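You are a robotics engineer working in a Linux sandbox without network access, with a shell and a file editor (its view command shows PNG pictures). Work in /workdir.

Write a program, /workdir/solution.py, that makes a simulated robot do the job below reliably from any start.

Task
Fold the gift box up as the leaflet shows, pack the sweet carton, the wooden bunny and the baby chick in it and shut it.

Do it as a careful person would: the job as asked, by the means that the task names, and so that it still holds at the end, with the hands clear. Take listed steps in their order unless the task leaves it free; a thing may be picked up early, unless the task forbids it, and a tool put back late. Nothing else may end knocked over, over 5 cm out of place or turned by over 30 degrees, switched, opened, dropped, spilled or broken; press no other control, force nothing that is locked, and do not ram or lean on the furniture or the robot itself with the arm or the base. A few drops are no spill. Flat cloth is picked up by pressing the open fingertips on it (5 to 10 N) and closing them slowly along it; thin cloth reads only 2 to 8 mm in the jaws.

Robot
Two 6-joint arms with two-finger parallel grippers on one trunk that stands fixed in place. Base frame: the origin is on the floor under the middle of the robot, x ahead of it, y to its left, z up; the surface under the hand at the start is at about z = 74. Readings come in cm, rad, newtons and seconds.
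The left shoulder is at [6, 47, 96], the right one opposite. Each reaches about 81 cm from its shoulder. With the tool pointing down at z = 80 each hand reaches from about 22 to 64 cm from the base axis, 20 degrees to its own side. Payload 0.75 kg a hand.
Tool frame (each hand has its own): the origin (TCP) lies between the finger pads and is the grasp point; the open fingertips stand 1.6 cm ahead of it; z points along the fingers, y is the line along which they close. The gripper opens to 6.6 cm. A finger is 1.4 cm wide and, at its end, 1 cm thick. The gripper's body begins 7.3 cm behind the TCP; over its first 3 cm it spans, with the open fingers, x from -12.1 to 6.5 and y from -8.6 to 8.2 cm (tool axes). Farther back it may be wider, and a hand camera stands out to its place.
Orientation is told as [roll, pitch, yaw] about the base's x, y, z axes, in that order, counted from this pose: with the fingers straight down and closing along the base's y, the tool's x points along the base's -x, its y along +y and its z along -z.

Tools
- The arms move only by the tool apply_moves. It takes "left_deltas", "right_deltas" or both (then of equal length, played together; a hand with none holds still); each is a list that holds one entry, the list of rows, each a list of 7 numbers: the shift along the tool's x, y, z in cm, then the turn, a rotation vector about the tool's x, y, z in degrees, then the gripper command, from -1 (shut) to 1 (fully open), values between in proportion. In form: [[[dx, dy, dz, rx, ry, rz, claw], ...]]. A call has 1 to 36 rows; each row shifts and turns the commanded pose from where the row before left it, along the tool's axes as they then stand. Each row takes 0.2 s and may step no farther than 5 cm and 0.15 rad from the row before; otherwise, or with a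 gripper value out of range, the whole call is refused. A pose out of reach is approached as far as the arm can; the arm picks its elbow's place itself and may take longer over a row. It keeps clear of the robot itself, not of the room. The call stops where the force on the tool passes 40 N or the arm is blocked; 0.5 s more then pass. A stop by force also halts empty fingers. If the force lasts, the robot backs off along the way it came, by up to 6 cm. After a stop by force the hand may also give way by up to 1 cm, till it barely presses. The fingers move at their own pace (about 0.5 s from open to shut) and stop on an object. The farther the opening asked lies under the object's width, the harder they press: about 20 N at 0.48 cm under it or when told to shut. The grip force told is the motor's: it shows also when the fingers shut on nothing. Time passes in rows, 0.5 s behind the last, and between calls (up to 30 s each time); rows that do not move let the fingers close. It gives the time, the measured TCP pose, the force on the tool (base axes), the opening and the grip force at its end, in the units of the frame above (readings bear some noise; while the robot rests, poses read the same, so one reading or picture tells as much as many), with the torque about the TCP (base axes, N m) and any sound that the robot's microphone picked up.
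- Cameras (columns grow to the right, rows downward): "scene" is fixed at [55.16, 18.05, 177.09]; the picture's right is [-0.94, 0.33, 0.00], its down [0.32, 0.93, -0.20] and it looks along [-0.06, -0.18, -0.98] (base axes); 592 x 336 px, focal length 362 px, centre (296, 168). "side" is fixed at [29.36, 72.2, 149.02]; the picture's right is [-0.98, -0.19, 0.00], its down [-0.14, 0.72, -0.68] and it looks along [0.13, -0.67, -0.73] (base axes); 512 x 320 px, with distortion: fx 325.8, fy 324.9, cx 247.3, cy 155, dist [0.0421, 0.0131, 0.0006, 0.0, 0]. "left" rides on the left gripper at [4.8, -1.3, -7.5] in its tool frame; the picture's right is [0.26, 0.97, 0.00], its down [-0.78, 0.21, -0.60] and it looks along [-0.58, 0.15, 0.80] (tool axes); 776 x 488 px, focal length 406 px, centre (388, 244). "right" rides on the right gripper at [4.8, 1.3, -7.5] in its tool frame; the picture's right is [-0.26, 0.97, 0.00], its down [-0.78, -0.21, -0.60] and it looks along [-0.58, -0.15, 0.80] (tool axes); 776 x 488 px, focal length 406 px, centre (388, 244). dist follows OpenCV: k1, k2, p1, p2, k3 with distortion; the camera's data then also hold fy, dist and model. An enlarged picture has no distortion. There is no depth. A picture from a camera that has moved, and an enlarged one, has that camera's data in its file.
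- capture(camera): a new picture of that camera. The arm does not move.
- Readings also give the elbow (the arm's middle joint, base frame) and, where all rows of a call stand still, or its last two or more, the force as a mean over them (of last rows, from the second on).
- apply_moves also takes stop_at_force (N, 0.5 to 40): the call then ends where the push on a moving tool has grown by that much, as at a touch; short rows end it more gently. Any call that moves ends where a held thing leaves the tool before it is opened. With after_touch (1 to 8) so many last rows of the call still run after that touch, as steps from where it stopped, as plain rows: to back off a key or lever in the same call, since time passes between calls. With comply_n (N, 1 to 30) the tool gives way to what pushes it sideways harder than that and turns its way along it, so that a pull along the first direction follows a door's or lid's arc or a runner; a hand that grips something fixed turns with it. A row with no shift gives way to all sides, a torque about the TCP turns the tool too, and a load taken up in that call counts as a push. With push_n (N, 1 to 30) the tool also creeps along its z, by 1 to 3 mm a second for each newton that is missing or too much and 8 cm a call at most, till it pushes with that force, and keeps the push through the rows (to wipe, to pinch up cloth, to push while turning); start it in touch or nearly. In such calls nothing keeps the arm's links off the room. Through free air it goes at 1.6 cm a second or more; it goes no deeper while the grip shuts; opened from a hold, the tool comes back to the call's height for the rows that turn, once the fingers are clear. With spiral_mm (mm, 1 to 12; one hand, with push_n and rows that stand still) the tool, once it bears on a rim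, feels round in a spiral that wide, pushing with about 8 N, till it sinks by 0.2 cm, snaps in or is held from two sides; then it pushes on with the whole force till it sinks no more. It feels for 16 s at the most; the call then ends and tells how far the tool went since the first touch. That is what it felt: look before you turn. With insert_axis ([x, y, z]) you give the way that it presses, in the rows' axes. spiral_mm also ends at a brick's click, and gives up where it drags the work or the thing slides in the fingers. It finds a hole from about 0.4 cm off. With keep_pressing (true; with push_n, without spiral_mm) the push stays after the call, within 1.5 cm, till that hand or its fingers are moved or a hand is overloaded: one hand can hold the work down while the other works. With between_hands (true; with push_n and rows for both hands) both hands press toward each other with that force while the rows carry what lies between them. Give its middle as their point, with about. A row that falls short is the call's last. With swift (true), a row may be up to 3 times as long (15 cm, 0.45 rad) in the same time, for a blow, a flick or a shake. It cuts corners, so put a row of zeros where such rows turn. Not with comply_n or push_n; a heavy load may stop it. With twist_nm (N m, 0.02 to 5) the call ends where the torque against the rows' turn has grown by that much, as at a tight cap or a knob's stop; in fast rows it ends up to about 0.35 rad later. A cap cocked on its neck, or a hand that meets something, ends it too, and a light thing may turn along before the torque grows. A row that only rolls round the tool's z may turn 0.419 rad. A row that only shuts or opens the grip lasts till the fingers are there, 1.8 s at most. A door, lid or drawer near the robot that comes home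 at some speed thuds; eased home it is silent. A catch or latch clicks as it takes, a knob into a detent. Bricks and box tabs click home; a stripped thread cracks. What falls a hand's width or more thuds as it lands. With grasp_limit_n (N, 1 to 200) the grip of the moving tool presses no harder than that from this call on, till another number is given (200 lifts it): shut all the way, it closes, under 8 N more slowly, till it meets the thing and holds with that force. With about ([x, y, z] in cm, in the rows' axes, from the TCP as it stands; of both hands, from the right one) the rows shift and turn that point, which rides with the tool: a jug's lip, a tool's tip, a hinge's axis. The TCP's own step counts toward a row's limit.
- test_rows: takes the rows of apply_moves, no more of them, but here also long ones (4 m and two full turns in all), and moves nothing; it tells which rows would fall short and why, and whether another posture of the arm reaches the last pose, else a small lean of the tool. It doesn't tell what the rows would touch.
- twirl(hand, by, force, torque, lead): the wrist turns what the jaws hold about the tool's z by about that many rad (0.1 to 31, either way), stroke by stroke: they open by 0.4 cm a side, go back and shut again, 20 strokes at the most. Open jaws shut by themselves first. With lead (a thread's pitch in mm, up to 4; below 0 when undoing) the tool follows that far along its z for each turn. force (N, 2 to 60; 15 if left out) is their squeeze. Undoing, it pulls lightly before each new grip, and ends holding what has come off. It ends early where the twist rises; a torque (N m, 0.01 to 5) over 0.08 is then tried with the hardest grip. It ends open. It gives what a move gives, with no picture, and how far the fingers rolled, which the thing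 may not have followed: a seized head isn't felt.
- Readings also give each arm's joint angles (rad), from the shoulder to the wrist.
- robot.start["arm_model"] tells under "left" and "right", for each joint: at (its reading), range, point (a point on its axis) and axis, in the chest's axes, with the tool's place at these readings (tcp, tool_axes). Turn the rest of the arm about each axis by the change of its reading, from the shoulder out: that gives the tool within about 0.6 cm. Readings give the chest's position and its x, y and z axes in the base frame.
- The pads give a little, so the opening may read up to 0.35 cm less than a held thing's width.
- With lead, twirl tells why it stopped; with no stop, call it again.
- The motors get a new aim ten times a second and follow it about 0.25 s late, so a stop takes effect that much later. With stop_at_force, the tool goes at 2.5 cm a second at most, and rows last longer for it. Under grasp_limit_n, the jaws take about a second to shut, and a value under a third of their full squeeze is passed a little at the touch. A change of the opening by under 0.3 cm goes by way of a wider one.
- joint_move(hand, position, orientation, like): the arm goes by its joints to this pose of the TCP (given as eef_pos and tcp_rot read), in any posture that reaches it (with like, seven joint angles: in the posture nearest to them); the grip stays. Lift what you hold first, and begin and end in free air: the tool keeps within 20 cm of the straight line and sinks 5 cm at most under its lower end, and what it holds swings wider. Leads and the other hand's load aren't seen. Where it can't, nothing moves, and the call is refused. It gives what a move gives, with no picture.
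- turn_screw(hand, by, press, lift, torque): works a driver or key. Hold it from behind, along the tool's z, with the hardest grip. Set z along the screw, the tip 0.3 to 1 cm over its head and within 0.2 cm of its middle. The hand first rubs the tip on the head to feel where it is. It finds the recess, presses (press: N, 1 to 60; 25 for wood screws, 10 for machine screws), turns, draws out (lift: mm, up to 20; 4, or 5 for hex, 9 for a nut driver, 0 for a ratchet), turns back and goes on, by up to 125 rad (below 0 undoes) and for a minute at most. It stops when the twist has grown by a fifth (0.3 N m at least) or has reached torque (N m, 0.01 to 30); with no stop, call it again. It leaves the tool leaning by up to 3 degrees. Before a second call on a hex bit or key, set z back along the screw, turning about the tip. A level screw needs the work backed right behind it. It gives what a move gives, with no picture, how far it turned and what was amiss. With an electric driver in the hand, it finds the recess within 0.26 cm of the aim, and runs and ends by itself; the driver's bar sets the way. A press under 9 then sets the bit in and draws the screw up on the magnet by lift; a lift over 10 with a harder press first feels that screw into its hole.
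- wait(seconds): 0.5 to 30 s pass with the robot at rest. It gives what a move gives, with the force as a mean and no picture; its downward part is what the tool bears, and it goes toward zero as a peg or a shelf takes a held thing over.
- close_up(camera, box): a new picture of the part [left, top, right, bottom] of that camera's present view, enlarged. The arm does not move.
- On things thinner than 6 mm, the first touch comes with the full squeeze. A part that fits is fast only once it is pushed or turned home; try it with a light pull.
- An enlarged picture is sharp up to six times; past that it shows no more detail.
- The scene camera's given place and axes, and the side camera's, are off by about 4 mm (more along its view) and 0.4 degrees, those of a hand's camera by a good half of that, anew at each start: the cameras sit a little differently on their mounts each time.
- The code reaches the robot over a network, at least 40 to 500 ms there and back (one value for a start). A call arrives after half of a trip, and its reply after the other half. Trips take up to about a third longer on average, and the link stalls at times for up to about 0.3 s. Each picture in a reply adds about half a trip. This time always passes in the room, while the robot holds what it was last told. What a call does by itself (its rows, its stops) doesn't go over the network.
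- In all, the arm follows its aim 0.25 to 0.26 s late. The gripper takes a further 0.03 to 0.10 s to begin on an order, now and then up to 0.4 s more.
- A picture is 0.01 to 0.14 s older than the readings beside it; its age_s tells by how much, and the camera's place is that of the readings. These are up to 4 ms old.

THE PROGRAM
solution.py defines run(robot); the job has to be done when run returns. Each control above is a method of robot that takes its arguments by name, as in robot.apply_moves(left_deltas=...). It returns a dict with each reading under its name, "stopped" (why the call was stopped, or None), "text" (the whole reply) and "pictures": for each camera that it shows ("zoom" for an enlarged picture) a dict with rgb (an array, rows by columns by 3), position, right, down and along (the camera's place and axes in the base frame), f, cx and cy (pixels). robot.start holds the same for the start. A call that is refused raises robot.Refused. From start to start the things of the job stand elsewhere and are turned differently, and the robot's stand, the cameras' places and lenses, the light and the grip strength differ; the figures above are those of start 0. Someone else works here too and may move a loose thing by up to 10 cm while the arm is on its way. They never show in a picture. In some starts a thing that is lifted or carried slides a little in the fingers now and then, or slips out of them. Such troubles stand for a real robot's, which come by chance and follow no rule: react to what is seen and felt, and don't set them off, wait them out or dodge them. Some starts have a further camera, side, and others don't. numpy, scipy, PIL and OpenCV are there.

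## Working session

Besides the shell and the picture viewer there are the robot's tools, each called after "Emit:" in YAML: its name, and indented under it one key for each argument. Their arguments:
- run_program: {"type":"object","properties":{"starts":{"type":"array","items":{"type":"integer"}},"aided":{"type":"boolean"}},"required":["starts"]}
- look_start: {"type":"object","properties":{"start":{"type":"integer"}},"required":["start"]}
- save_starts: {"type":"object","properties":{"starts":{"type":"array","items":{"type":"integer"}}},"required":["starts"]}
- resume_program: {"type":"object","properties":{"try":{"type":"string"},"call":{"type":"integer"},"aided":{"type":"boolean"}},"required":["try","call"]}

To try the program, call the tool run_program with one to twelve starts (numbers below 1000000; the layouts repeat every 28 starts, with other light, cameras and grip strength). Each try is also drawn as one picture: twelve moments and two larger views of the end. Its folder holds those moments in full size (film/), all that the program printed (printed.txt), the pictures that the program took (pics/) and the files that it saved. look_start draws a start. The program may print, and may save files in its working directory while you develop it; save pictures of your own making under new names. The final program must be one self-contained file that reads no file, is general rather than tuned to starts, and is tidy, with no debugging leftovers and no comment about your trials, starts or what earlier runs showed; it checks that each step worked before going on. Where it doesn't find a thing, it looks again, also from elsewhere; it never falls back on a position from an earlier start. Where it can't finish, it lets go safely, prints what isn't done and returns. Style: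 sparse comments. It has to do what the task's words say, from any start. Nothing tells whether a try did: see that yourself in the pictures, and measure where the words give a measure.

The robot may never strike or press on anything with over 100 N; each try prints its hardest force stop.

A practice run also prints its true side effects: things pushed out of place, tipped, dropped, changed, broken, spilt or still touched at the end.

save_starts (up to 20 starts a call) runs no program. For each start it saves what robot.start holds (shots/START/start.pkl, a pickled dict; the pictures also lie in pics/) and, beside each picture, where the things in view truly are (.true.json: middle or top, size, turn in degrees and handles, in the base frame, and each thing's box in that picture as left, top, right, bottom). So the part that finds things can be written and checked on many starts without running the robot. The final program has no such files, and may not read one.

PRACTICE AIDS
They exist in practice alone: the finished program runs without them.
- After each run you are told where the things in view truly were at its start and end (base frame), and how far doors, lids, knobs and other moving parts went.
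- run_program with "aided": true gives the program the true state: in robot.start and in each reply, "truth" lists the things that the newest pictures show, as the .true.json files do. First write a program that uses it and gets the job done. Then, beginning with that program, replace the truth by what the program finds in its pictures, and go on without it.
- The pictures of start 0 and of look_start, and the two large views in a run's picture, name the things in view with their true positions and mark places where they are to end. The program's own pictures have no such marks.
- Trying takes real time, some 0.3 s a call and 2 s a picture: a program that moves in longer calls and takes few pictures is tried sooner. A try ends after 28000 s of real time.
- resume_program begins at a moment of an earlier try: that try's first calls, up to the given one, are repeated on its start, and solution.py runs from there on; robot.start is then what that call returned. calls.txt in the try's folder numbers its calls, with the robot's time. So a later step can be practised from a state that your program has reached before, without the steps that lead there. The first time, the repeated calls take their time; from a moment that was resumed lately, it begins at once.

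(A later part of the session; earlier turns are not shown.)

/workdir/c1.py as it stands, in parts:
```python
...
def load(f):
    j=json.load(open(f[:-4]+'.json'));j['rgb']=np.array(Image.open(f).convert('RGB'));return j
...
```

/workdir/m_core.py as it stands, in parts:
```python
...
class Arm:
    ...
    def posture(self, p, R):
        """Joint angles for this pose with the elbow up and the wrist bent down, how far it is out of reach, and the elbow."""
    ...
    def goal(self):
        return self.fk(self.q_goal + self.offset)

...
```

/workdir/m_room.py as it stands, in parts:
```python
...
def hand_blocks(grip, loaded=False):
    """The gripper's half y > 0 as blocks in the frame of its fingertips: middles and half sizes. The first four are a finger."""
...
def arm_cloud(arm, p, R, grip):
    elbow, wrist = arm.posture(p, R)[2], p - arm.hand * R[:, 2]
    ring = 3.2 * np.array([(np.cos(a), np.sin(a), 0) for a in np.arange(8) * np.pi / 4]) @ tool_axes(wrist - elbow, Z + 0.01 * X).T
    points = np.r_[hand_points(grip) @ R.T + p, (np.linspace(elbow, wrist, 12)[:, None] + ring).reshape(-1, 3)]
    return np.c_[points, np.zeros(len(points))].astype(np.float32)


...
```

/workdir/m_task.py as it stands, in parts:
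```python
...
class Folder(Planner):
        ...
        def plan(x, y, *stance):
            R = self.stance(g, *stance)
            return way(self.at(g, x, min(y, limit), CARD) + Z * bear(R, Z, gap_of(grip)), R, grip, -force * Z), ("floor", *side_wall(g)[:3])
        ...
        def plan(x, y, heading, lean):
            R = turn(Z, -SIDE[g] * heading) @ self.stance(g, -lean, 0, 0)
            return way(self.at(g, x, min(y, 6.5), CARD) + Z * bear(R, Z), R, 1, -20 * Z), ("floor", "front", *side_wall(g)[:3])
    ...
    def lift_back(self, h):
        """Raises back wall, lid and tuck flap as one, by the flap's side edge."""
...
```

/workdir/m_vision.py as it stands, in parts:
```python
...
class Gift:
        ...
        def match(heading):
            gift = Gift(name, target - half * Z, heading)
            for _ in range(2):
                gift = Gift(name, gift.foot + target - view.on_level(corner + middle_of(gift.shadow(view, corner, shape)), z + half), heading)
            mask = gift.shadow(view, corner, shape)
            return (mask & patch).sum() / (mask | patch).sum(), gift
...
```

Emit:
run_program:
  starts: [1003,1031,30,24,3,1017,1016,1022]
  aided: true

```text
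start 1003: the program ran to its end; ended at 404 s after 263 calls; force stops 0; side effects: none; picture: runs/080_start1003/film.png
truly, at the start (base frame, cm): gift box middle [37.1, 17.2, 74.1], turned -82.0 degrees; sweet carton middle [29.5, -20.2, 75.5], turned 84.0 degrees; gift box inside top [37.5, 17.3, 74.2], turned -82.0 degrees; wooden bunny middle [37.7, -20.7, 75.3], turned -6.0 degrees; baby chick middle [45.6, -22.0, 76.1], turned 84.0 degrees; gift tray middle [37.4, -21.1, 74.5], turned 84.0 degrees; gift box right front ear middle [30.5, 5.0, 74.1], turned to -0.0 degrees (shut 90.0, open 0.0); gift box front wall middle [28.8, 16.1, 74.1], turned to 0.0 degrees (shut 90.0, open 0.0); gift box right outer wall middle [38.8, 5.3, 74.1], turned to -0.0 degrees (shut 90.0, open 0.0); gift box right wall top middle [39.2, 2.1, 74.1], turned to 0.0 degrees (shut 90.0, open 0.0); gift box right inner wall middle [39.7, -1.1, 74.1], turned to 0.0 degrees (shut 90.0, open 0.0); gift box left front ear middle [27.4, 27.2, 74.1], turned to -0.0 degrees (shut 90.0, open 0.0); gift box right back ear middle [46.7, 7.3, 74.1], turned to 0.0 degrees (shut 90.0, open 0.0); gift box back wall middle [45.3, 18.4, 74.1], turned to -0.0 degrees (shut 90.0, open 0.0); gift box left outer wall middle [35.4, 29.2, 74.1], turned to -0.0 degrees (shut 90.0, open 0.0); gift box left wall top middle [34.9, 32.4, 74.1], turned to 0.0 degrees (shut 90.0, open 0.0)
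truly, at the end (base frame, cm): gift box middle [39.5, 14.8, 74.1], turned -106.0 degrees; sweet carton middle [29.5, -20.2, 75.5], turned 84.0 degrees; gift box inside top [39.9, 14.7, 74.2], turned -106.0 degrees; wooden bunny middle [37.7, -20.7, 75.3], turned -6.0 degrees; baby chick middle [45.6, -22.0, 76.1], turned 84.0 degrees; gift box right inner wall middle [34.5, -3.0, 74.1], turned to -0.0 degrees (shut 90.0, open 0.0); gift box right wall top middle [35.4, 0.0, 74.1], turned to -0.0 degrees (shut 90.0, open 0.0); gift box right outer wall middle [36.2, 3.1, 74.1], turned to 0.0 degrees (shut 90.0, open 0.0); gift box left inner wall middle [44.5, 32.6, 74.1], turned to -0.1 degrees (shut 90.0, open 0.0); gift tray middle [37.4, -21.1, 74.5], turned 84.0 degrees; gift box left front ear middle [34.6, 27.8, 74.1], turned to 1.0 degrees (shut 90.0, open 0.0); gift box right back ear middle [44.4, 1.8, 74.2], turned to 0.0 degrees (shut 90.0, open 0.0); gift box left wall top middle [43.6, 29.6, 74.1], turned to -0.0 degrees (shut 90.0, open 0.0); gift box left outer wall middle [42.7, 26.4, 74.1], turned to 0.1 degrees (shut 90.0, open 0.0); gift box right front ear middle [28.6, 6.2, 74.1], turned to 0.1 degrees (shut 90.0, open 0.0); gift box right lid wing middle [52.8, 0.2, 74.5], turned to 0.4 degrees (shut 90.0, open 0.0)
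truly, parts that move: gift box right front ear turns from 90 (shut) to 0 (open) degrees: -0 at the start, -0 to 0.1 on the way, 0.1 at the end; gift box front wall turns from 90 (shut) to 0 (open) degrees: 0 at the start, 0 to 0.5 on the way, -0 at the end; gift box right outer wall turns from 90 (shut) to 0 (open) degrees: -0 at the start, -0 to 0.1 on the way, 0 at the end; gift box right wall top turns from 90 (shut) to 0 (open) degrees: 0 at the start, 0 to 0 on the way, -0 at the end; gift box right inner wall turns from 90 (shut) to 0 (open) degrees: 0 at the start, 0 to 0 on the way, -0 at the end; gift box left front ear turns from 90 (shut) to 0 (open) degrees: -0 at the start, -0 to 1.1 on the way, 1 at the end; gift box right back ear turns from 90 (shut) to 0 (open) degrees: 0 at the start, 0 to 0 on the way, 0 at the end; gift box back wall turns from 90 (shut) to 0 (open) degrees: -0 at the start, -0.2 to 11 on the way, 1.1 at the end

start 1031: the program ran to its end; ended at 374 s after 245 calls; force stops 1, the hardest at 40 N; side effects: none; picture: runs/080_start1031/film.png
truly, at the start (base frame, cm): gift box middle [37.1, 17.2, 74.1], turned -82.0 degrees; sweet carton middle [29.5, -20.2, 75.5], turned 84.0 degrees; gift box inside top [37.5, 17.3, 74.2], turned -82.0 degrees; wooden bunny middle [37.7, -20.7, 75.3], turned -6.0 degrees; baby chick middle [45.6, -22.0, 76.1], turned 84.0 degrees; gift tray middle [37.4, -21.1, 74.5], turned 84.0 degrees; gift box right front ear middle [30.5, 5.0, 74.1], turned to -0.0 degrees (shut 90.0, open 0.0); gift box front wall middle [28.8, 16.1, 74.1], turned to 0.0 degrees (shut 90.0, open 0.0); gift box right inner wall middle [39.7, -1.1, 74.1], turned to 0.0 degrees (shut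 90.0, open 0.0); gift box right outer wall middle [38.8, 5.3, 74.1], turned to -0.0 degrees (shut 90.0, open 0.0); gift box right wall top middle [39.2, 2.1, 74.1], turned to 0.0 degrees (shut 90.0, open 0.0); gift box left front ear middle [27.4, 27.2, 74.1], turned to -0.0 degrees (shut 90.0, open 0.0); gift box right back ear middle [46.7, 7.3, 74.1], turned to 0.0 degrees (shut 90.0, open 0.0); gift box back wall middle [45.3, 18.4, 74.1], turned to -0.0 degrees (shut 90.0, open 0.0); gift box left outer wall middle [35.4, 29.2, 74.1], turned to -0.0 degrees (shut 90.0, open 0.0); gift box left wall top middle [34.9, 32.4, 74.1], turned to 0.0 degrees (shut 90.0, open 0.0)
truly, at the end (base frame, cm): gift box middle [39.3, 15.1, 74.1], turned -106.0 degrees; sweet carton middle [29.5, -20.2, 75.5], turned 84.0 degrees; gift box inside top [39.7, 14.9, 74.2], turned -106.0 degrees; wooden bunny middle [37.7, -20.7, 75.3], turned -6.0 degrees; baby chick middle [45.6, -22.0, 76.1], turned 84.0 degrees; gift box right outer wall middle [35.9, 3.4, 74.1], turned to 0.0 degrees (shut 90.0, open 0.0); gift box front wall middle [31.3, 17.3, 74.1], turned to 0.2 degrees (shut 90.0, open 0.0); gift box right front ear middle [28.3, 6.5, 74.1], turned to 0.1 degrees (shut 90.0, open 0.0); gift box right wall top middle [35.1, 0.3, 74.1], turned to -0.0 degrees (shut 90.0, open 0.0); gift box back wall middle [47.3, 12.8, 74.2], turned to 2.5 degrees (shut 90.0, open 0.0); gift box right back ear middle [44.1, 2.0, 74.2], turned to 0.0 degrees (shut 90.0, open 0.0); gift box right inner wall middle [34.2, -2.7, 74.1], turned to -0.0 degrees (shut 90.0, open 0.0); gift box left front ear middle [34.5, 28.1, 74.1], turned to 0.9 degrees (shut 90.0, open 0.0); gift box left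 outer wall middle [42.6, 26.7, 74.1], turned to 0.3 degrees (shut 90.0, open 0.0); gift box lid middle [55.2, 10.5, 74.8], turned to 2.4 degrees (shut 90.0, open 0.0); gift box left back ear middle [50.2, 23.6, 74.3], turned to 0.3 degrees (shut 90.0, open 0.0)
truly, parts that move: gift box right front ear turns from 90 (shut) to 0 (open) degrees: -0 at the start, -0 to 0.1 on the way, 0.1 at the end; gift box front wall turns from 90 (shut) to 0 (open) degrees: 0 at the start, 0 to 1.8 on the way, 0.2 at the end; gift box right inner wall turns from 90 (shut) to 0 (open) degrees: 0 at the start, 0 to 0 on the way, -0 at the end; gift box right outer wall turns from 90 (shut) to 0 (open) degrees: -0 at the start, -0 to 0.1 on the way, 0 at the end; gift box right wall top turns from 90 (shut) to 0 (open) degrees: 0 at the start, 0 to 0 on the way, -0 at the end; gift box left front ear turns from 90 (shut) to 0 (open) degrees: -0 at the start, -0 to 1 on the way, 0.9 at the end; gift box right back ear turns from 90 (shut) to 0 (open) degrees: 0 at the start, 0 to 0 on the way, 0 at the end; gift box back wall turns from 90 (shut) to 0 (open) degrees: -0 at the start, -0.1 to 12.3 on the way, 2.5 at the end

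start 30: the program ran to its end; ended at 399 s after 252 calls; force stops 0; side effects: gift box is still touched; picture: runs/080_start30/film.png
truly, at the start (base frame, cm): gift box middle [28.3, 2.4, 74.1], turned -115.0 degrees; sweet carton middle [41.9, -26.7, 75.5], turned -64.0 degrees; gift box inside top [28.6, 2.2, 74.2], turned -115.0 degrees; wooden bunny middle [34.7, -30.7, 75.3], turned -154.0 degrees; baby chick middle [27.3, -33.9, 76.1], turned -64.0 degrees; gift box back wall middle [35.8, -1.2, 74.1], turned to -0.0 degrees (shut 90.0, open 0.0); gift box left back ear middle [40.4, 9.0, 74.1], turned to 0.0 degrees (shut 90.0, open 0.0); gift box lid middle [43.2, -4.7, 74.1], turned to -0.0 degrees (shut 90.0, open 0.0); gift box left outer wall middle [33.4, 13.4, 74.1], turned to -0.0 degrees (shut 90.0, open 0.0); gift box left lid wing middle [47.8, 4.8, 74.1], turned to 0.0 degrees (shut 90.0, open 0.0); gift box right back ear middle [30.9, -11.2, 74.1], turned to 0.0 degrees (shut 90.0, open 0.0); gift box left wall top middle [34.8, 16.3, 74.1], turned to 0.0 degrees (shut 90.0, open 0.0); gift box front wall middle [20.7, 6.0, 74.1], turned to 0.0 degrees (shut 90.0, open 0.0); gift box right outer wall middle [23.1, -8.5, 74.1], turned to -0.0 degrees (shut 90.0, open 0.0); gift box right lid wing middle [38.9, -14.2, 74.1], turned to 0.0 degrees (shut 90.0, open 0.0); gift box tuck flap middle [50.4, -8.1, 74.1], turned to -0.0 degrees (shut 90.0, open 0.0)
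truly, at the end (base frame, cm): gift box middle [30.3, 4.0, 74.1], turned -96.0 degrees; sweet carton middle [41.9, -26.7, 75.5], turned -64.0 degrees; gift box inside top [30.7, 3.9, 74.2], turned -96.0 degrees; wooden bunny middle [34.7, -30.7, 75.3], turned -154.0 degrees; baby chick middle [27.3, -33.9, 76.1], turned -64.0 degrees; gift box left outer wall middle [31.7, 16.0, 74.1], turned to 0.1 degrees (shut 90.0, open 0.0); gift box right lid wing middle [45.7, -8.3, 74.2], turned to 1.1 degrees (shut 90.0, open 0.0); gift box left front ear middle [23.4, 16.0, 74.1], turned to 0.1 degrees (shut 90.0, open 0.0); gift box front wall middle [22.0, 4.9, 74.1], turned to 0.4 degrees (shut 90.0, open 0.0); gift box left wall top middle [32.0, 19.2, 74.1], turned to -0.0 degrees (shut 90.0, open 0.0); gift box left back ear middle [39.7, 14.2, 74.1], turned to 0.0 degrees (shut 90.0, open 0.0); gift box back wall middle [38.6, 3.0, 74.1], turned to -0.1 degrees (shut 90.0, open 0.0); gift box tuck flap middle [54.6, 1.2, 74.1], turned to 0.4 degrees (shut 90.0, open 0.0); gift box left inner wall middle [32.4, 22.4, 74.1], turned to -0.0 degrees (shut 90.0, open 0.0); gift box lid middle [46.8, 2.1, 74.1], turned to 0.1 degrees (shut 90.0, open 0.0); gift box right back ear middle [37.2, -8.1, 74.1], turned to 0.0 degrees (shut 90.0, open 0.0)
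truly, parts that move: gift box back wall turns from 90 (shut) to 0 (open) degrees: -0 at the start, -0.2 to 10.3 on the way, -0.1 at the end; gift box left back ear turns from 90 (shut) to 0 (open) degrees: 0 at the start, 0 to 0 on the way, 0 at the end; gift box lid turns from 90 (shut) to 0 (open) degrees: -0 at the start, -0.2 to 7.1 on the way, 0.1 at the end; gift box left outer wall turns from 90 (shut) to 0 (open) degrees: -0 at the start, -0 to 0.1 on the way, 0.1 at the end; gift box left lid wing turns from 90 (shut) to 0 (open) degrees: 0 at the start, 0 to 1 on the way, 1 at the end; gift box right back ear turns from 90 (shut) to 0 (open) degrees: 0 at the start, 0 to 0 on the way, 0 at the end; gift box left wall top turns from 90 (shut) to 0 (open) degrees: 0 at the start, 0 to 0 on the way, -0 at the end; gift box front wall turns from 90 (shut) to 0 (open) degrees: 0 at the start, 0 to 1.7 on the way, 0.4 at the end

start 24: the program ran to its end; ended at 391 s after 236 calls; force stops 0; side effects: gift box is still touched; picture: runs/080_start24/film.png
truly, at the start (base frame, cm): gift box middle [36.8, 11.9, 74.1], turned -114.0 degrees; sweet carton middle [58.1, -22.1, 75.5], turned -98.0 degrees; gift box inside top [37.2, 11.8, 74.2], turned -114.0 degrees; wooden bunny middle [49.9, -21.4, 75.3], turned 172.0 degrees; baby chick middle [42.0, -19.9, 76.1], turned -98.0 degrees; gift box right inner wall middle [29.3, -5.0, 74.1], turned to 0.0 degrees (shut 90.0, open 0.0); gift box right wall top middle [30.6, -2.1, 74.1], turned to 0.0 degrees (shut 90.0, open 0.0); gift box right front ear middle [24.8, 5.0, 74.1], turned to -0.0 degrees (shut 90.0, open 0.0); gift box right outer wall middle [31.9, 0.9, 74.1],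 turned to -0.0 degrees (shut 90.0, open 0.0); gift box right back ear middle [39.7, -1.6, 74.1], turned to 0.0 degrees (shut 90.0, open 0.0); gift box front wall middle [29.2, 15.3, 74.1], turned to 0.0 degrees (shut 90.0, open 0.0); gift box right lid wing middle [47.8, -4.4, 74.1], turned to 0.0 degrees (shut 90.0, open 0.0); gift tray middle [50.2, -21.0, 74.5], turned -98.0 degrees; gift box back wall middle [44.4, 8.5, 74.1], turned to -0.0 degrees (shut 90.0, open 0.0); gift box left front ear middle [33.8, 25.5, 74.1], turned to -0.0 degrees (shut 90.0, open 0.0); gift box left outer wall middle [41.7, 23.0, 74.1], turned to -0.0 degrees (shut 90.0, open 0.0)
truly, at the end (base frame, cm): gift box middle [37.7, 9.6, 74.1], turned -129.0 degrees; sweet carton middle [61.1, -19.3, 75.5], turned -102.0 degrees; gift box inside top [38.0, 9.3, 74.2], turned -129.0 degrees; wooden bunny middle [53.0, -17.9, 75.3], turned 168.0 degrees; baby chick middle [45.3, -15.8, 76.1], turned -102.0 degrees; gift box left outer wall middle [45.3, 19.0, 74.1], turned to 0.2 degrees (shut 90.0, open 0.0); gift tray middle [53.3, -17.6, 74.5], turned -102.0 degrees; gift box right lid wing middle [44.0, -9.0, 75.2], turned to 4.5 degrees (shut 90.0, open 0.0); gift box left front ear middle [38.3, 23.4, 74.1], turned to 0.2 degrees (shut 90.0, open 0.0); gift box front wall middle [31.2, 14.8, 74.1], turned to 0.6 degrees (shut 90.0, open 0.0); gift box left wall top middle [47.3, 21.5, 74.1], turned to -0.2 degrees (shut 90.0, open 0.0); gift box left back ear middle [51.1, 13.1, 74.3], turned to 0.0 degrees (shut 90.0, open 0.0); gift box back wall middle [44.1, 4.3, 74.3], turned to 3.8 degrees (shut 90.0, open 0.0); gift box tuck flap middle [56.6, -5.8, 75.8], turned to 0.1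 degrees (shut 90.0, open 0.0); gift box left inner wall middle [49.3, 24.0, 74.1], turned to -0.1 degrees (shut 90.0, open 0.0); gift box lid middle [50.5, -0.8, 75.0], turned to 1.7 degrees (shut 90.0, open 0.0)
truly, parts that move: gift box right inner wall turns from 90 (shut) to 0 (open) degrees: 0 at the start, 0 to 0 on the way, -0 at the end; gift box right wall top turns from 90 (shut) to 0 (open) degrees: 0 at the start, 0 to 0 on the way, -0 at the end; gift box right front ear turns from 90 (shut) to 0 (open) degrees: -0 at the start, -0 to 0.1 on the way, 0.1 at the end; gift box right outer wall turns from 90 (shut) to 0 (open) degrees: -0 at the start, -0 to 0.1 on the way, 0.1 at the end; gift box right back ear turns from 90 (shut) to 0 (open) degrees: 0 at the start, 0 to 0 on the way, 0 at the end; gift box front wall turns from 90 (shut) to 0 (open) degrees: 0 at the start, 0 to 0.8 on the way, 0.6 at the end; gift box right lid wing turns from 90 (shut) to 0 (open) degrees: 0 at the start, 0 to 5.6 on the way, 4.5 at the end; gift box back wall turns from 90 (shut) to 0 (open) degrees: -0 at the start, -0 to 13.5 on the way, 3.8 at the end

start 3: the program ran to its end; ended at 395 s after 248 calls; force stops 0; side effects: gift box is still touched; picture: runs/080_start3/film.png
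truly, at the start (base frame, cm): gift box middle [32.3, 2.9, 74.1], turned -105.0 degrees; sweet carton middle [41.2, -26.6, 75.5], turned 18.0 degrees; gift box inside top [32.7, 2.8, 74.2], turned -105.0 degrees; wooden bunny middle [44.2, -34.3, 75.3], turned -72.0 degrees; baby chick middle [46.3, -42.0, 76.1], turned 18.0 degrees; gift box right outer wall middle [29.2, -8.8, 74.1], turned to -0.0 degrees (shut 90.0, open 0.0); gift box front wall middle [24.3, 5.0, 74.1], turned to 0.0 degrees (shut 90.0, open 0.0); gift box right wall top middle [28.4, -12.0, 74.1], turned to 0.0 degrees (shut 90.0, open 0.0); gift box back wall middle [40.4, 0.7, 74.1], turned to -0.0 degrees (shut 90.0, open 0.0); gift box right back ear middle [37.3, -10.1, 74.1], turned to 0.0 degrees (shut 90.0, open 0.0); gift box right inner wall middle [27.5, -15.0, 74.1], turned to 0.0 degrees (shut 90.0, open 0.0); gift box left front ear middle [27.3, 15.8, 74.1], turned to -0.0 degrees (shut 90.0, open 0.0); gift box left outer wall middle [35.4, 14.5, 74.1], turned to -0.0 degrees (shut 90.0, open 0.0); gift box left back ear middle [43.1, 11.5, 74.1], turned to 0.0 degrees (shut 90.0, open 0.0); gift box lid middle [48.3, -1.4, 74.1], turned to -0.0 degrees (shut 90.0, open 0.0); gift box right lid wing middle [45.7, -11.6, 74.1], turned to 0.0 degrees (shut 90.0, open 0.0)
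truly, at the end (base frame, cm): gift box middle [33.8, 3.6, 74.1], turned -101.0 degrees; sweet carton middle [41.2, -26.6, 75.5], turned 18.0 degrees; gift box inside top [34.2, 3.5, 74.2], turned -101.0 degrees; wooden bunny middle [44.2, -34.3, 75.3], turned -72.0 degrees; baby chick middle [46.3, -42.0, 76.1], turned 18.0 degrees; gift box left lid wing middle [52.2, 10.8, 74.1], turned to 0.5 degrees (shut 90.0, open 0.0); gift box front wall middle [25.7, 5.2, 74.1], turned to 0.3 degrees (shut 90.0, open 0.0); gift box back wall middle [42.1, 2.0, 74.1], turned to 0.1 degrees (shut 90.0, open 0.0); gift box right outer wall middle [31.6, -8.3, 74.1], turned to 0.1 degrees (shut 90.0, open 0.0); gift box right front ear middle [23.7, -5.9, 74.1], turned to 0.3 degrees (shut 90.0, open 0.0); gift box right back ear middle [39.8, -8.9, 74.1], turned to 0.0 degrees (shut 90.0, open 0.0); gift box tuck flap middle [57.9, -1.0, 74.1], turned to 1.0 degrees (shut 90.0, open 0.0); gift box right wall top middle [31.0, -11.5, 74.1], turned to -0.1 degrees (shut 90.0, open 0.0); gift box lid middle [50.1, 0.5, 74.1], turned to -0.1 degrees (shut 90.0, open 0.0); gift box left outer wall middle [36.1, 15.5, 74.1], turned to 0.7 degrees (shut 90.0, open 0.0); gift box left back ear middle [44.0, 13.1, 74.1], turned to 0.2 degrees (shut 90.0, open 0.0)
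truly, parts that move: gift box right outer wall turns from 90 (shut) to 0 (open) degrees: -0 at the start, -0 to 0.3 on the way, 0.1 at the end; gift box front wall turns from 90 (shut) to 0 (open) degrees: 0 at the start, 0 to 1.3 on the way, 0.3 at the end; gift box right wall top turns from 90 (shut) to 0 (open) degrees: 0 at the start, -0.1 to 0 on the way, -0.1 at the end; gift box back wall turns from 90 (shut) to 0 (open) degrees: -0 at the start, -0.2 to 11.5 on the way, 0.1 at the end; gift box right back ear turns from 90 (shut) to 0 (open) degrees: 0 at the start, 0 to 0 on the way, 0 at the end; gift box right inner wall turns from 90 (shut) to 0 (open) degrees: 0 at the start, -0.1 to 0 on the way, -0.1 at the end; gift box left front ear turns from 90 (shut) to 0 (open) degrees: -0 at the start, -0 to 0.1 on the way, 0.1 at the end; gift box left outer wall turns from 90 (shut) to 0 (open) degrees: -0 at the start, -0 to 0.7 on the way, 0.7 at the end

start 1017: the program ran to its end; ended at 411 s after 245 calls; force stops 1, the hardest at 40 N; side effects: gift box is still touched; picture: runs/080_start1017/film.png
truly, at the start (base frame, cm): gift box middle [35.7, 10.9, 74.1], turned -107.0 degrees; sweet carton middle [51.1, -23.3, 75.5], turned -4.0 degrees; gift box inside top [36.1, 10.8, 74.2], turned -107.0 degrees; wooden bunny middle [50.9, -31.5, 75.3], turned -94.0 degrees; baby chick middle [49.9, -39.4, 76.1], turned -4.0 degrees; gift box right front ear middle [24.6, 2.7, 74.1], turned to -0.0 degrees (shut 90.0, open 0.0); gift box right outer wall middle [32.1, -0.7, 74.1], turned to -0.0 degrees (shut 90.0, open 0.0); gift box right wall top middle [31.1, -3.7, 74.1], turned to 0.0 degrees (shut 90.0, open 0.0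); gift box front wall middle [27.8, 13.4, 74.1], turned to 0.0 degrees (shut 90.0, open 0.0); gift box right inner wall middle [30.2, -6.8, 74.1], turned to 0.0 degrees (shut 90.0, open 0.0); gift box right back ear middle [40.2, -2.2, 74.1], turned to 0.0 degrees (shut 90.0, open 0.0); gift tray middle [50.5, -31.2, 74.5], turned -4.0 degrees; gift box back wall middle [43.7, 8.4, 74.1], turned to -0.0 degrees (shut 90.0, open 0.0); gift box left front ear middle [31.3, 24.0, 74.1], turned to -0.0 degrees (shut 90.0, open 0.0); gift box left outer wall middle [39.3, 22.4, 74.1], turned to -0.0 degrees (shut 90.0, open 0.0); gift box right lid wing middle [48.5, -4.1, 74.1], turned to 0.0 degrees (shut 90.0, open 0.0)
truly, at the end (base frame, cm): gift box middle [35.4, 9.1, 74.1], turned -130.0 degrees; sweet carton middle [51.1, -23.3, 75.5], turned -4.0 degrees; gift box inside top [35.7, 8.9, 74.2], turned -130.0 degrees; wooden bunny middle [50.9, -31.5, 75.3], turned -94.0 degrees; baby chick middle [49.9, -39.4, 76.1], turned -4.0 degrees; gift box right outer wall middle [27.6, -0.1, 74.1], turned to 0.0 degrees (shut 90.0, open 0.0); gift box right front ear middle [21.9, 5.8, 74.1], turned to 0.3 degrees (shut 90.0, open 0.0); gift box front wall middle [29.0, 14.5, 74.1], turned to 0.4 degrees (shut 90.0, open 0.0); gift box right wall top middle [25.5, -2.6, 74.1], turned to -0.0 degrees (shut 90.0, open 0.0); gift box right back ear middle [34.5, -4.7, 74.1], turned to 0.4 degrees (shut 90.0, open 0.0); gift box back wall middle [41.8, 3.8, 74.1], turned to 0.0 degrees (shut 90.0, open 0.0); gift box right inner wall middle [23.5, -5.1, 74.1], turned to -0.0 degrees (shut 90.0, open 0.0); gift box left outer wall middle [43.1, 18.4, 74.1], turned to 0.3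 degrees (shut 90.0, open 0.0); gift box left front ear middle [36.3, 23.0, 74.1], turned to 0.6 degrees (shut 90.0, open 0.0); gift box right lid wing middle [41.5, -9.6, 74.2], turned to 0.7 degrees (shut 90.0, open 0.0); gift box lid middle [48.1, -1.5, 74.1], turned to 0.4 degrees (shut 90.0, open 0.0)
truly, parts that move: gift box right front ear turns from 90 (shut) to 0 (open) degrees: -0 at the start, -0 to 0.4 on the way, 0.3 at the end; gift box right outer wall turns from 90 (shut) to 0 (open) degrees: -0 at the start, -0 to 0.3 on the way, 0 at the end; gift box right wall top turns from 90 (shut) to 0 (open) degrees: 0 at the start, 0 to 0 on the way, -0 at the end; gift box front wall turns from 90 (shut) to 0 (open) degrees: 0 at the start, 0 to 0.4 on the way, 0.4 at the end; gift box right inner wall turns from 90 (shut) to 0 (open) degrees: 0 at the start, 0 to 0 on the way, -0 at the end; gift box right back ear turns from 90 (shut) to 0 (open) degrees: 0 at the start, 0 to 0.5 on the way, 0.4 at the end; gift box back wall turns from 90 (shut) to 0 (open) degrees: -0 at the start, -0 to 10.9 on the way, 0 at the end; gift box left front ear turns from 90 (shut) to 0 (open) degrees: -0 at the start, -0 to 0.6 on the way, 0.6 at the end

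start 1016: the program ran to its end; ended at 122 s after 51 calls; force stops 0; side effects: none; picture: runs/080_start1016/film.png
truly, at the start (base frame, cm): gift box middle [25.9, 2.6, 74.1], turned -110.0 degrees; sweet carton middle [36.5, -29.6, 75.5], turned 135.0 degrees; gift box inside top [26.3, 2.5, 74.2], turned -110.0 degrees; wooden bunny middle [41.9, -23.4, 75.4], turned 45.0 degrees; baby chick middle [47.9, -18.1, 76.3], turned 135.0 degrees; gift tray middle [42.1, -23.9, 74.6], turned 135.0 degrees; gift box left back ear middle [37.4, 10.3, 74.1], turned to -0.0 degrees (shut 90.0, open 0.0); gift box back wall middle [33.8, -0.2, 74.1], turned to -0.0 degrees (shut 90.0, open 0.0); gift box right lid wing middle [38.0, -12.9, 74.1], turned to 0.1 degrees (shut 90.0, open 0.0); gift box left outer wall middle [30.0, 14.0, 74.1], turned to -0.0 degrees (shut 90.0, open 0.0); gift box left lid wing middle [45.2, 6.8, 74.1], turned to -0.0 degrees (shut 90.0, open 0.0); gift box lid middle [41.5, -3.0, 74.1], turned to -0.0 degrees (shut 90.0, open 0.0); gift box left wall top middle [31.1, 17.0, 74.1], turned to 0.0 degrees (shut 90.0, open 0.0); gift box right back ear middle [29.8, -10.7, 74.1], turned to 0.0 degrees (shut 90.0, open 0.0); gift box left inner wall middle [32.2, 20.0, 74.1], turned to 0.0 degrees (shut 90.0, open 0.0); gift box left front ear middle [22.0, 15.9, 74.1], turned to -0.0 degrees (shut 90.0, open 0.0)
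truly, at the end (base frame, cm): gift box middle [25.9, 2.6, 74.1], turned -110.0 degrees; sweet carton middle [37.1, -29.2, 75.5], turned 123.0 degrees; gift box inside top [26.3, 2.5, 74.2], turned -110.0 degrees; wooden bunny middle [43.7, -24.4, 75.3], turned 33.0 degrees; baby chick middle [50.7, -20.5, 76.1], turned 123.0 degrees; gift box right inner wall middle [19.6, -14.8, 74.1], turned to -0.0 degrees (shut 90.0, open 0.0); gift box right wall top middle [20.7, -11.8, 74.1], turned to -0.0 degrees (shut 90.0, open 0.0); gift box right back ear middle [29.8, -10.7, 74.1], turned to 0.1 degrees (shut 90.0, open 0.0); gift box right outer wall middle [21.8, -8.8, 74.1], turned to 0.1 degrees (shut 90.0, open 0.0); gift box right lid wing middle [38.0, -12.9, 74.1], turned to 0.1 degrees (shut 90.0, open 0.0); gift tray middle [43.7, -25.0, 74.5], turned 123.0 degrees; gift box right front ear middle [14.4, -5.1, 74.1], turned to 0.1 degrees (shut 90.0, open 0.0); gift box back wall middle [33.8, -0.2, 74.1], turned to 0.0 degrees (shut 90.0, open 0.0); gift box lid middle [41.5, -3.0, 74.1], turned to 0.0 degrees (shut 90.0, open 0.0); gift box tuck flap middle [48.9, -5.7, 74.1], turned to -0.0 degrees (shut 90.0, open 0.0); gift box front wall middle [18.1, 5.4, 74.1], turned to -0.0 degrees (shut 90.0, open 0.0)
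truly, parts that move: gift box left back ear turns from 90 (shut) to 0 (open) degrees: -0 at the start, -0 to -0 on the way, -0 at the end; gift box back wall turns from 90 (shut) to 0 (open) degrees: -0 at the start, -0 to -0 on the way, 0 at the end; gift box right lid wing turns from 90 (shut) to 0 (open) degrees: 0.1 at the start, 0.1 to 0.1 on the way, 0.1 at the end; gift box left outer wall turns from 90 (shut) to 0 (open) degrees: -0 at the start, -0 to -0 on the way, -0 at the end; gift box left lid wing turns from 90 (shut) to 0 (open) degrees: -0 at the start, -0 to -0 on the way, -0 at the end; gift box lid turns from 90 (shut) to 0 (open) degrees: -0 at the start, -0 to -0 on the way, 0 at the end; gift box left wall top turns from 90 (shut) to 0 (open) degrees: 0 at the start, 0 to 0 on the way, 0 at the end; gift box right back ear turns from 90 (shut) to 0 (open) degrees: 0 at the start, 0 to 0.1 on the way, 0.1 at the end

start 1022: the program ran to its end; ended at 278 s after 131 calls; force stops 0; side effects: chick tee is still touched; picture: runs/080_start1022/film.png
truly, at the start (base frame, cm): gift box middle [28.5, 5.3, 74.1], turned -112.0 degrees; sweet carton middle [41.8, -17.0, 75.7], turned 20.0 degrees; gift box inside top [28.9, 5.2, 74.2], turned -112.0 degrees; wooden bunny middle [45.0, -24.6, 75.4], turned -70.0 degrees; baby chick middle [47.3, -32.3, 76.2], turned 20.0 degrees; gift box front wall middle [20.8, 8.4, 74.1], turned to -0.0 degrees (shut 90.0, open 0.0); gift tray middle [44.5, -24.5, 74.6], turned 20.0 degrees; gift box back wall middle [36.3, 2.2, 74.1], turned to 0.0 degrees (shut 90.0, open 0.0); gift box left outer wall middle [33.0, 16.5, 74.1], turned to 0.0 degrees (shut 90.0, open 0.0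); gift box left front ear middle [25.0, 18.7, 74.1], turned to 0.0 degrees (shut 90.0, open 0.0); gift box right outer wall middle [24.0, -5.9, 74.1], turned to 0.0 degrees (shut 90.0, open 0.0); gift box left back ear middle [40.2, 12.7, 74.1], turned to 0.0 degrees (shut 90.0, open 0.0); gift box left wall top middle [34.2, 19.5, 74.1], turned to -0.0 degrees (shut 90.0, open 0.0); gift box right back ear middle [32.0, -8.1, 74.1], turned to 0.0 degrees (shut 90.0, open 0.0); gift box right wall top middle [22.8, -8.9, 74.1], turned to -0.0 degrees (shut 90.0, open 0.0); gift box lid middle [43.9, -0.8, 74.1], turned to -0.0 degrees (shut 90.0, open 0.0)
truly, at the end (base frame, cm): gift box middle [27.1, 5.9, 74.2], turned -125.0 degrees; sweet carton middle [43.2, -20.5, 75.5], turned 21.0 degrees; gift box inside top [27.4, 5.7, 74.3], turned -125.0 degrees; wooden bunny middle [46.5, -27.9, 75.3], turned -70.0 degrees; baby chick middle [48.9, -35.5, 76.1], turned 21.0 degrees; gift box left front ear middle [26.7, 19.8, 74.3], turned to 0.1 degrees (shut 90.0, open 0.0); gift box right lid wing middle [34.9, -12.2, 74.3], turned to 0.1 degrees (shut 90.0, open 0.0); gift box right back ear middle [27.5, -8.0, 74.2], turned to 0.4 degrees (shut 90.0, open 0.0); gift box left inner wall middle [37.6, 21.1, 74.2], turned to -0.1 degrees (shut 90.0, open 0.0); gift box left wall top middle [35.8, 18.5, 74.2], turned to -0.1 degrees (shut 90.0, open 0.0); gift box left outer wall middle [33.9, 15.9, 74.2], turned to 0.1 degrees (shut 90.0, open 0.0); gift box right inner wall middle [16.6, -9.3, 74.2], turned to -0.0 degrees (shut 90.0, open 0.0); gift box right wall top middle [18.4, -6.7, 74.2], turned to 0.0 degrees (shut 90.0, open 0.0); gift box right outer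 wall middle [20.2, -4.1, 74.2], turned to 0.0 degrees (shut 90.0, open 0.0); gift box front wall middle [20.2, 10.6, 74.3], turned to 0.4 degrees (shut 90.0, open 0.0); gift box lid middle [40.7, -3.5, 74.3], turned to -1.2 degrees (shut 90.0, open 0.0)
truly, parts that move: gift box front wall turns from 90 (shut) to 0 (open) degrees: -0 at the start, -0 to 0.5 on the way, 0.4 at the end; gift box back wall turns from 90 (shut) to 0 (open) degrees: 0 at the start, 0 to 2.2 on the way, 2.2 at the end; gift box left outer wall turns from 90 (shut) to 0 (open) degrees: 0 at the start, 0 to 0.2 on the way, 0.1 at the end; gift box left front ear turns from 90 (shut) to 0 (open) degrees: 0 at the start, 0 to 0.1 on the way, 0.1 at the end; gift box right outer wall turns from 90 (shut) to 0 (open) degrees: 0 at the start, 0 to 0.3 on the way, 0 at the end; gift box left back ear turns from 90 (shut) to 0 (open) degrees: 0 at the start, 0 to 0.2 on the way, 0.1 at the end; gift box left wall top turns from 90 (shut) to 0 (open) degrees: -0 at the start, -0.1 to -0 on the way, -0.1 at the end; gift box right back ear turns from 90 (shut) to 0 (open) degrees: 0 at the start, 0 to 0.5 on the way, 0.4 at the end
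```

```bash
cd /workdir; python3 - <<'E'
import glob,re,collections
R=collections.defaultdict(dict)
for s in (1003,1031,30,24,3,1017):
    for l in open(f'runs/080_start{s}/log.txt'):
        m=re.match(r' ([A-J]) c(\d+) e (\[.*?\]) r (\[.*?\]) (\S+) \| (\S+) \| (\S+) y(\S+)',l)
        if m:
            tot=lambda t:sum(map(int,t.split('/')))
            R[m[1]].setdefault(s,[]).append('%d>%d>%d'%(tot(m[5]),tot(m[6]),tot(m[7])))
        elif re.match(' [A-J] ',l): R[l[1]].setdefault(s,[]).append('X')
for k in sorted(R): print(k,' | '.join('%-15s'%' '.join(R[k].get(s,[])) for s in (1003,1031,30,24,3,1017)))
E
cut -c1-130 runs/080_start1003/log.txt; cut -c1-200 runs/080_start1016/log.txt runs/080_start1022/log.txt
```

```text
A 0>0>0 2>5>19    | 2>5>19 3>6>20   | 0>3>17 0>3>0    | 0>5>18 3>8>20   | 0>3>17          | X 0>4>18       
B 0>2>0 0>4>18    | 0>0>0 3>6>20    | 0>3>15 0>3>17   | 0>4>18          | X 0>3>16        | 0>4>18         
C 0>0>0 0>2>0     | 0>0>0           | 0>3>17 0>3>17   | 0>3>17          | 0>3>17 0>4>17   | 0>5>18 -1>3>18 
D 0>0>0 0>2>0     | 0>0>0 3>6>20    | 0>3>16 0>3>17   | 0>3>17 4>9>20   | 0>3>17 0>3>16   | 0>3>17 0>3>18  
E 0>0>0 0>4>17    | 0>0>0 3>6>19    | 0>3>17 0>3>17   | X 4>8>21        | 0>3>17 0>3>17   | 0>3>17         
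F 0>0>0 X         | 0>0>0           | 0>3>16 X        | 0>5>19          | 0>3>16 0>3>17   | 0>4>17 X       
G 0>0>0 0>2>18    | 0>1>0 4>8>20    | 0>3>16 0>3>17   | 0>5>18 6>10>20  | 0>3>17 0>4>16   | 0>4>17 0>5>17  
H 0>0>0 1>5>19    | 0>0>0 3>7>20    | 0>3>17          | 0>4>-1 3>7>3    | 0>3>17 0>2>17   | 0>3>17 0>3>17  
I 0>2>3 X         | 0>2>8           | 0>3>10 0>3>10   | X               | 0>3>9 X         | X              
J 0>0>0 0>0>0     | 1>5>18 X        | 0>4>16 0>4>17   | 0>0>0 6>10>23   | 0>5>17 0>4>20   | 0>4>18 0>3>18  
cal [36.7 17.2  7.8] [37.1 17.2  8. ] ['chick', 'bunny', 'carton'] l+0.9[14.] [-1.1  6.7 79.2 46. ]
 D c8 e [ 0.  -0.8 -2. ] r [-1.   0.5  0.5] -0/0 | -0/0 | -0/0 y-1 | end -0/0
 E c4 e [-0.  -0.3 -2.2] r [-1.   0.   0.1] 0/0 | 0/0 | 0/0 y-1 | end 0/0
 F c4 e [ 0.  -3.4 -1.6] r [-0.8  0.6  0.6] -0/0 | -0/0 | -0/0 y-2 | end 0/0
 G c5 e [ 0.   0.  -1.9] r [-0.5  0.6  0.6] -0/0 | 0/0 | 0/0 y-1 | end 0/0
 H c4 e [ 0.   0.  -1.9] r [-1.   0.2  0.5] -0/0 | 0/0 | 0/0 y-1 | end 0/0
 I c4 e [-0.5 -0.2 -1.6] r [-0.4  0.5  0.4] 0/0 | 2/0 | 3/0 y1 | end -0/0
 J c5 e [-0.  -6.  -1.6] r [-1.8  0.3 -0. ] -0/0 | -0/0 | -0/0 y-3 | end -0/0
 A c4 e [ 0.  -2.8 -2. ] r [-0.6  0.7  0.5] -0/0 | -0/0 | -0/0 y-2 | end -0/0
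 B c4 e [-0.  -1.5 -1.9] r [-1.5 -0.1  0.3] -0/0 | 2/0 | -0/0 y-1 | end -0/0
 C c4 e [-0.  -3.7 -1.7] r [-1.   0.2  0.4] -0/0 | 0/0 | 0/0 y-2 | end 0/0 l+0.8[21.5] [-3.3  5.9 49.5 35.8]
 D c5 e [ 0.  -1.3 -1.7] r [-1.1  0.1 -0. ] 0/0 | 2/0 | -0/0 y-1 | end -0/0
 G c4 e [ 0.  -0.5 -1.7] r [-0.9  0.2  0.2] 0/0 | 2/0 | 11/7 y-1 | end 0/-0
 J c4 e [ 0.  -3.8 -2. ] r [-1.6  0.3 -0.2] -0/0 | 0/0 | 0/0 y-4 | end 0/0
 C c4 e [ 0.  -3.  -1.7] r [-1.   0.3  0.5] -0/0 | 2/0 | 0/0 y-1 | end 0/0
 F FAILED the left hand can't reach [64.  19.6 75.2]
 I no reach -16.7
 B c8 e [-0.  -1.7 -2.1] r [-1.1  0.4  0.2] 0/0 | 3/1 | 11/7 y-1 | end 0/-0
 E c6 e [ 0.  0. -2.] r [-0.7  0.  -0.1] 0/-0 | 3/1 | 10/7 y0 | end 0/1
 H c4 e [-0.  -1.3 -1.6] r [-1.3  0.4 -0.2] 0/1 | 3/2 | 11/8 y-1 | end 1/1
 A c7 e [ 0.   0.  -1.5] r [-1.1  0.5  0.2] 1/1 | 3/2 | 11/8 y0 | end 1/2
DONE
263 403s cpu26
cal [ 26.1   2.7 -19.8] [ 25.9   2.6 -20. ] ['carton', 'chick', 'bunny']
42 89s cpu21 13m shift the tray: r0.6 -> box(26.1 2.6 -20)
END real time is up
51 120s cpu22
cal [ 28.9   5.3 -21.5] [ 28.5   5.3 -22. ] ['carton', 'bunny', 'chick']
42 86s cpu21 3m shift the tray: r1.2 -> box(28.9 5.4 -21) {2 pics bu(27.3 -24.5|28.7 -23.9 t0) }
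51 119s cpu22 4m lift the back wall: l+0.7 ->  l0.9 -> Ba2 Li-2 RW2
80 168s cpu25 6m lift the back wall: l0.7 -> LFE2 box(28.9 5.2 -23)
96 204s cpu26 10m lift the back wall: l0.7 -> Tu2 box(28.3 5.3 -27)
112 238s cpu27 14m lift the back wall: l0.6 [SHORT 117 ['left hand out of reach, approached as far as the arm can: row 3 (row 3: the arm would meet the other arm; short by 0.5 cm and 0.0 rad)'] ] FAIL
END real time is up
131 274s cpu30
```

View /workdir/runs/080_start1022/film.png

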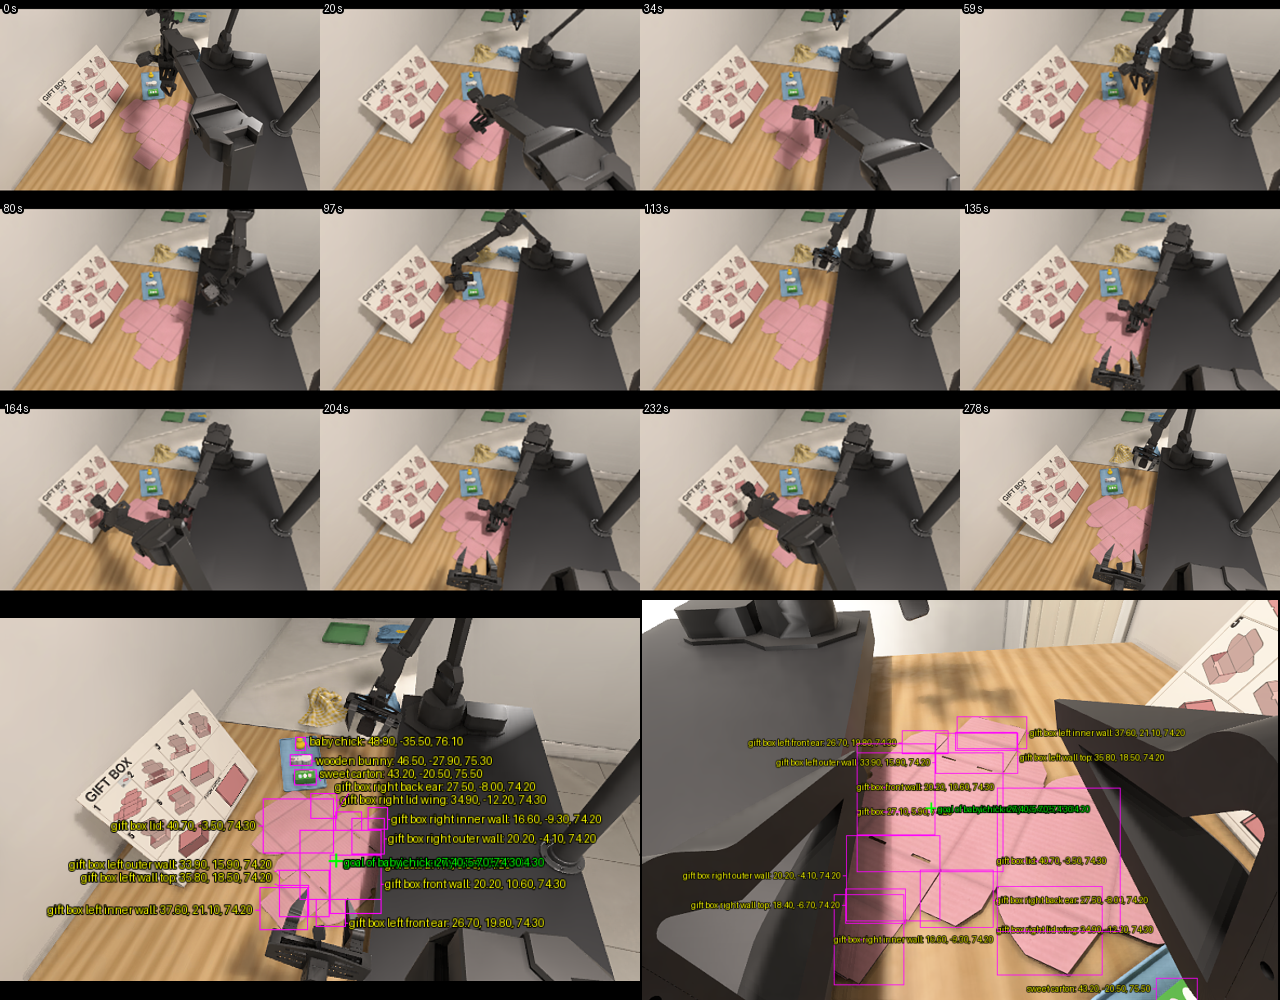

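```bash
cd /workdir; sed -n 3,60p runs/080_start1022/verbose.txt | cut -c1-150; tail -3 runs/080_start1022/log.txt | cut -c1-600
```

```text
42 86s cpu21 3m shift the tray:
   chose right 1.2 [ 0.  3. -1.  0.] []
   44 r travel box(28.9 5.3 -22) carton(20.7 -15.7 1.6 42 t0) bunny(26.5 -21.5 1.3 -48 t0) chick(31.5 -27.8 2.1 42 t0)
   46 r 24.7 -9.8 0.51 e -0.1 0.0 0.0 f -2 -1 5 g0.2 carton(20.9 -16.0 1.7 42 t1) bunny(26.6 -21.7 1.4 -49 t1) chick(31.7 -27.9 2.2 42 t1) 
   47 r 26.9 -12.2 5.59 e 0.1 0.1 0.1 f -0 -0 -1 g2.4 carton(22.9 -18.3 1.4 42 t0) bunny(28.6 -24.0 1.2 -49 t0) chick(33.6 -30.3 2.0 42 t0) 
 -> box(28.9 5.4 -21)
 {2 pics bu(27.3 -24.5|28.7 -23.9 t0) }
51 119s cpu22 4m lift the back wall:
   chose left 0.7 [28.2] [ 1.5  1.6 20.3 26.9]

   60 r 1.3 -1.4 0.53 e -0.3 0.2 0.0 f 3 1 22 g6.6  
 -> 
   chose left 0.9 [32.6] []
   70 l 23.7 9.6 0.58 e 0.1 -0.0 0.1 f -3 2 13 g0.0  
   71 l 23.5 8.5 0.57 e -0.2 -0.3 -0.0 f -2 9 5 g0.0  
   72 l 23.5 8.4 0.56 e -0.1 -0.1 -0.0 f -5 10 5 g0.0  
   73 l 18.3 6.4 12.86 e -0.7 -1.9 0.4 f 5 -3 -2 g0.0  
   75 l 21.6 10.9 8.99 e 0.1 -0.0 0.0 f 4 -4 -2 g0.0  
 -> Ba2 Li-2 RW2

80 168s cpu25 6m lift the back wall:
   chose left 0.7 [30.1] []
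   86 l 23.7 9.6 0.56 e 0.1 0.0 0.1 f -5 7 13 g0.0  
   87 l 23.6 8.5 0.53 e -0.1 -0.4 -0.0 f -0 6 4 g0.0 Ba2 
   88 l 23.6 8.4 0.54 e -0.1 -0.1 -0.0 f -0 8 2 g0.0  
   89 l 19.4 8.4 13.39 e 0.3 0.2 1.0 f 4 -3 -1 g0.0  
   91 l 22.4 13.6 9.59 e 0.9 2.7 0.6 f 6 -3 -1 g0.0  
 -> LFE2 box(28.9 5.2 -23)

96 204s cpu26 10m lift the back wall:
   chose left 0.7 [31.] []
   102 l 23.6 9.6 0.58 e -0.0 0.0 0.2 f -4 5 12 g0.0  
   103 l 23.6 9.2 0.57 e -0.0 0.4 -0.0 f -3 9 6 g0.0  
   104 l 23.2 7.4 0.57 e -0.5 -1.4 -0.0 f -2 4 2 g0.0 box(28.6 5.2 -26) 
   105 l 18.6 6.8 12.54 e -0.5 -1.7 0.1 f 4 -4 -2 g0.0 box(28.3 5.3 -28) 
   107 l 21.7 11.4 8.89 e 0.2 0.1 -0.1 f 5 -3 -2 g0.0  
 -> Tu2 box(28.3 5.3 -27)

112 238s cpu27 14m lift the back wall:
   chose left 0.6 [33.1] []
   116 l 23.8 9.9 0.60 e 0.1 0.3 0.1 f -7 8 16 g0.0  
 [SHORT 117 ['left hand out of reach, approached as far as the arm can: row 3 (row 3: the arm would meet the other arm; short by 0.5 cm and 0.0 rad)']
 FAILED the left hand fell short [SHORT 118 ['left hand out of reach, approached as far as the arm can: row 1 (row 1: the arm would meet the other arm
 [SHORT 121 ['right hand out of reach, approached as far as the arm can: row 1 (row 1: the arm would meet the other arm; short by 2.6 cm and 0.017 rad

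END real time is up
131 274s cpu30
112 238s cpu27 14m lift the back wall: l0.6 [SHORT 117 ['left hand out of reach, approached as far as the arm can: row 3 (row 3: the arm would meet the other arm; short by 0.5 cm and 0.0 rad)'] ] FAILED the left hand fell short [SHORT 118 ['left hand out of reach, approached as far as the arm can: row 1 (row 1: the arm would meet the other arm; short by 2.2 cm and 0.052 rad)'] ] [SHORT 120 ['right hand out of reach, approached as far as the arm can: row 2 (row 2: the arm would meet the other arm; short by 0.3 cm and 0.0 rad)'] ] [SHORT 121 ['right hand out of reach, approached as far as the ar
END real time is up
131 274s cpu30
```

```bash
cd /workdir; cat > t11.py <<'E'
from dev import *
M,n,T=pickle.load(open('runs/080_start1022/ck_112.pkl','rb'))
print([k for k in T if 'box' not in k], T.get('chick tee'))
for h,a in M.arms.items(): print(h,np.degrees(a.offset))
L,Rr=M.arms['left'],M.arms['right']
st=M.lift_back('left')
def beside(read,p,R):
    o=Rr.goal
    if not read: return arm_cloud(Rr,*o,1)
    c=arm_cloud(Rr,*Rr.fk(Rr.q_goal),1);p1,R1=L.fk(L.posture(p,R)[0]-L.offset)
    c[:,:3]=(c[:,:3]-p1)@R1@R.T+p;return c
for (pt,box,t) in st.plan(33.1):
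    p,R=pt[:2];e=L.posture(p,R)[2]
    up=20*Z
    def cl(c):
        m,hf=hand_blocks(-1);loc=(c[:,:3]-p)@R;loc[:,1]=np.abs(loc[:,1]);d=np.abs(loc[None]-m[:,None])-hf[:,None];d=np.linalg.norm(np.maximum(d,0),axis=2);i,j=np.unravel_index(d.argmin(),d.shape);return '%.1f blk%d'%(d.min(),i),(c[j,:3]-Rr.goal[0])@Rr.goal[1]
    print(cl(beside(0,p,R)),cl(beside(1,p,R)))
E
python3 t11.py; grep -o "SHORT [0-9]* \['[a-z]* hand\|short by [0-9.]* cm" runs/080_start1022/log.txt | paste - - ; grep -l "other arm" runs/0[67]*/log.txt; ls runs/080_start1022/film
```

```text
['sweet carton', 'wooden bunny', 'baby chick', 'gift tray', 'checked napkin', 'blue t-shirt'] None
left [-0.3 -0.3  0.   1.2 -1.1  2. ]
right [-0.   0.3 -0.3 -0.3 -0.8  2.5]
('2.6 blk7', array([-12.3,   2.8, -12.3])) ('2.2 blk7', array([-12.7,   1.1, -12.7]))
('5.3 blk7', array([-12.3,   2.8, -10.5])) ('5.0 blk7', array([-12.7,   2.8, -10.8]))
('5.6 blk4', array([-12.3,  -0.9, -10.5])) ('4.9 blk4', array([-13.2,  -1.1, -11. ]))
('5.7 blk4', array([-12.3,   2.8, -12.3])) ('5.0 blk4', array([-13.1,   2.5, -12.7]))
SHORT 117 ['left hand	short by 0.5 cm
SHORT 118 ['left hand	short by 2.2 cm
SHORT 120 ['right hand	short by 0.3 cm
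SHORT 121 ['right hand	short by 2.6 cm
SHORT 122 ['right hand	short by 1.6 cm
SHORT 123 ['right hand	short by 2.2 cm
SHORT 124 ['right hand	short by 2.1 cm
00_0s.png
01_20s.png
02_34s.png
03_59s.png
04_80s.png
05_97s.png
06_113s.png
07_135s.png
08_164s.png
09_204s.png
10_232s.png
11_278s.png
```

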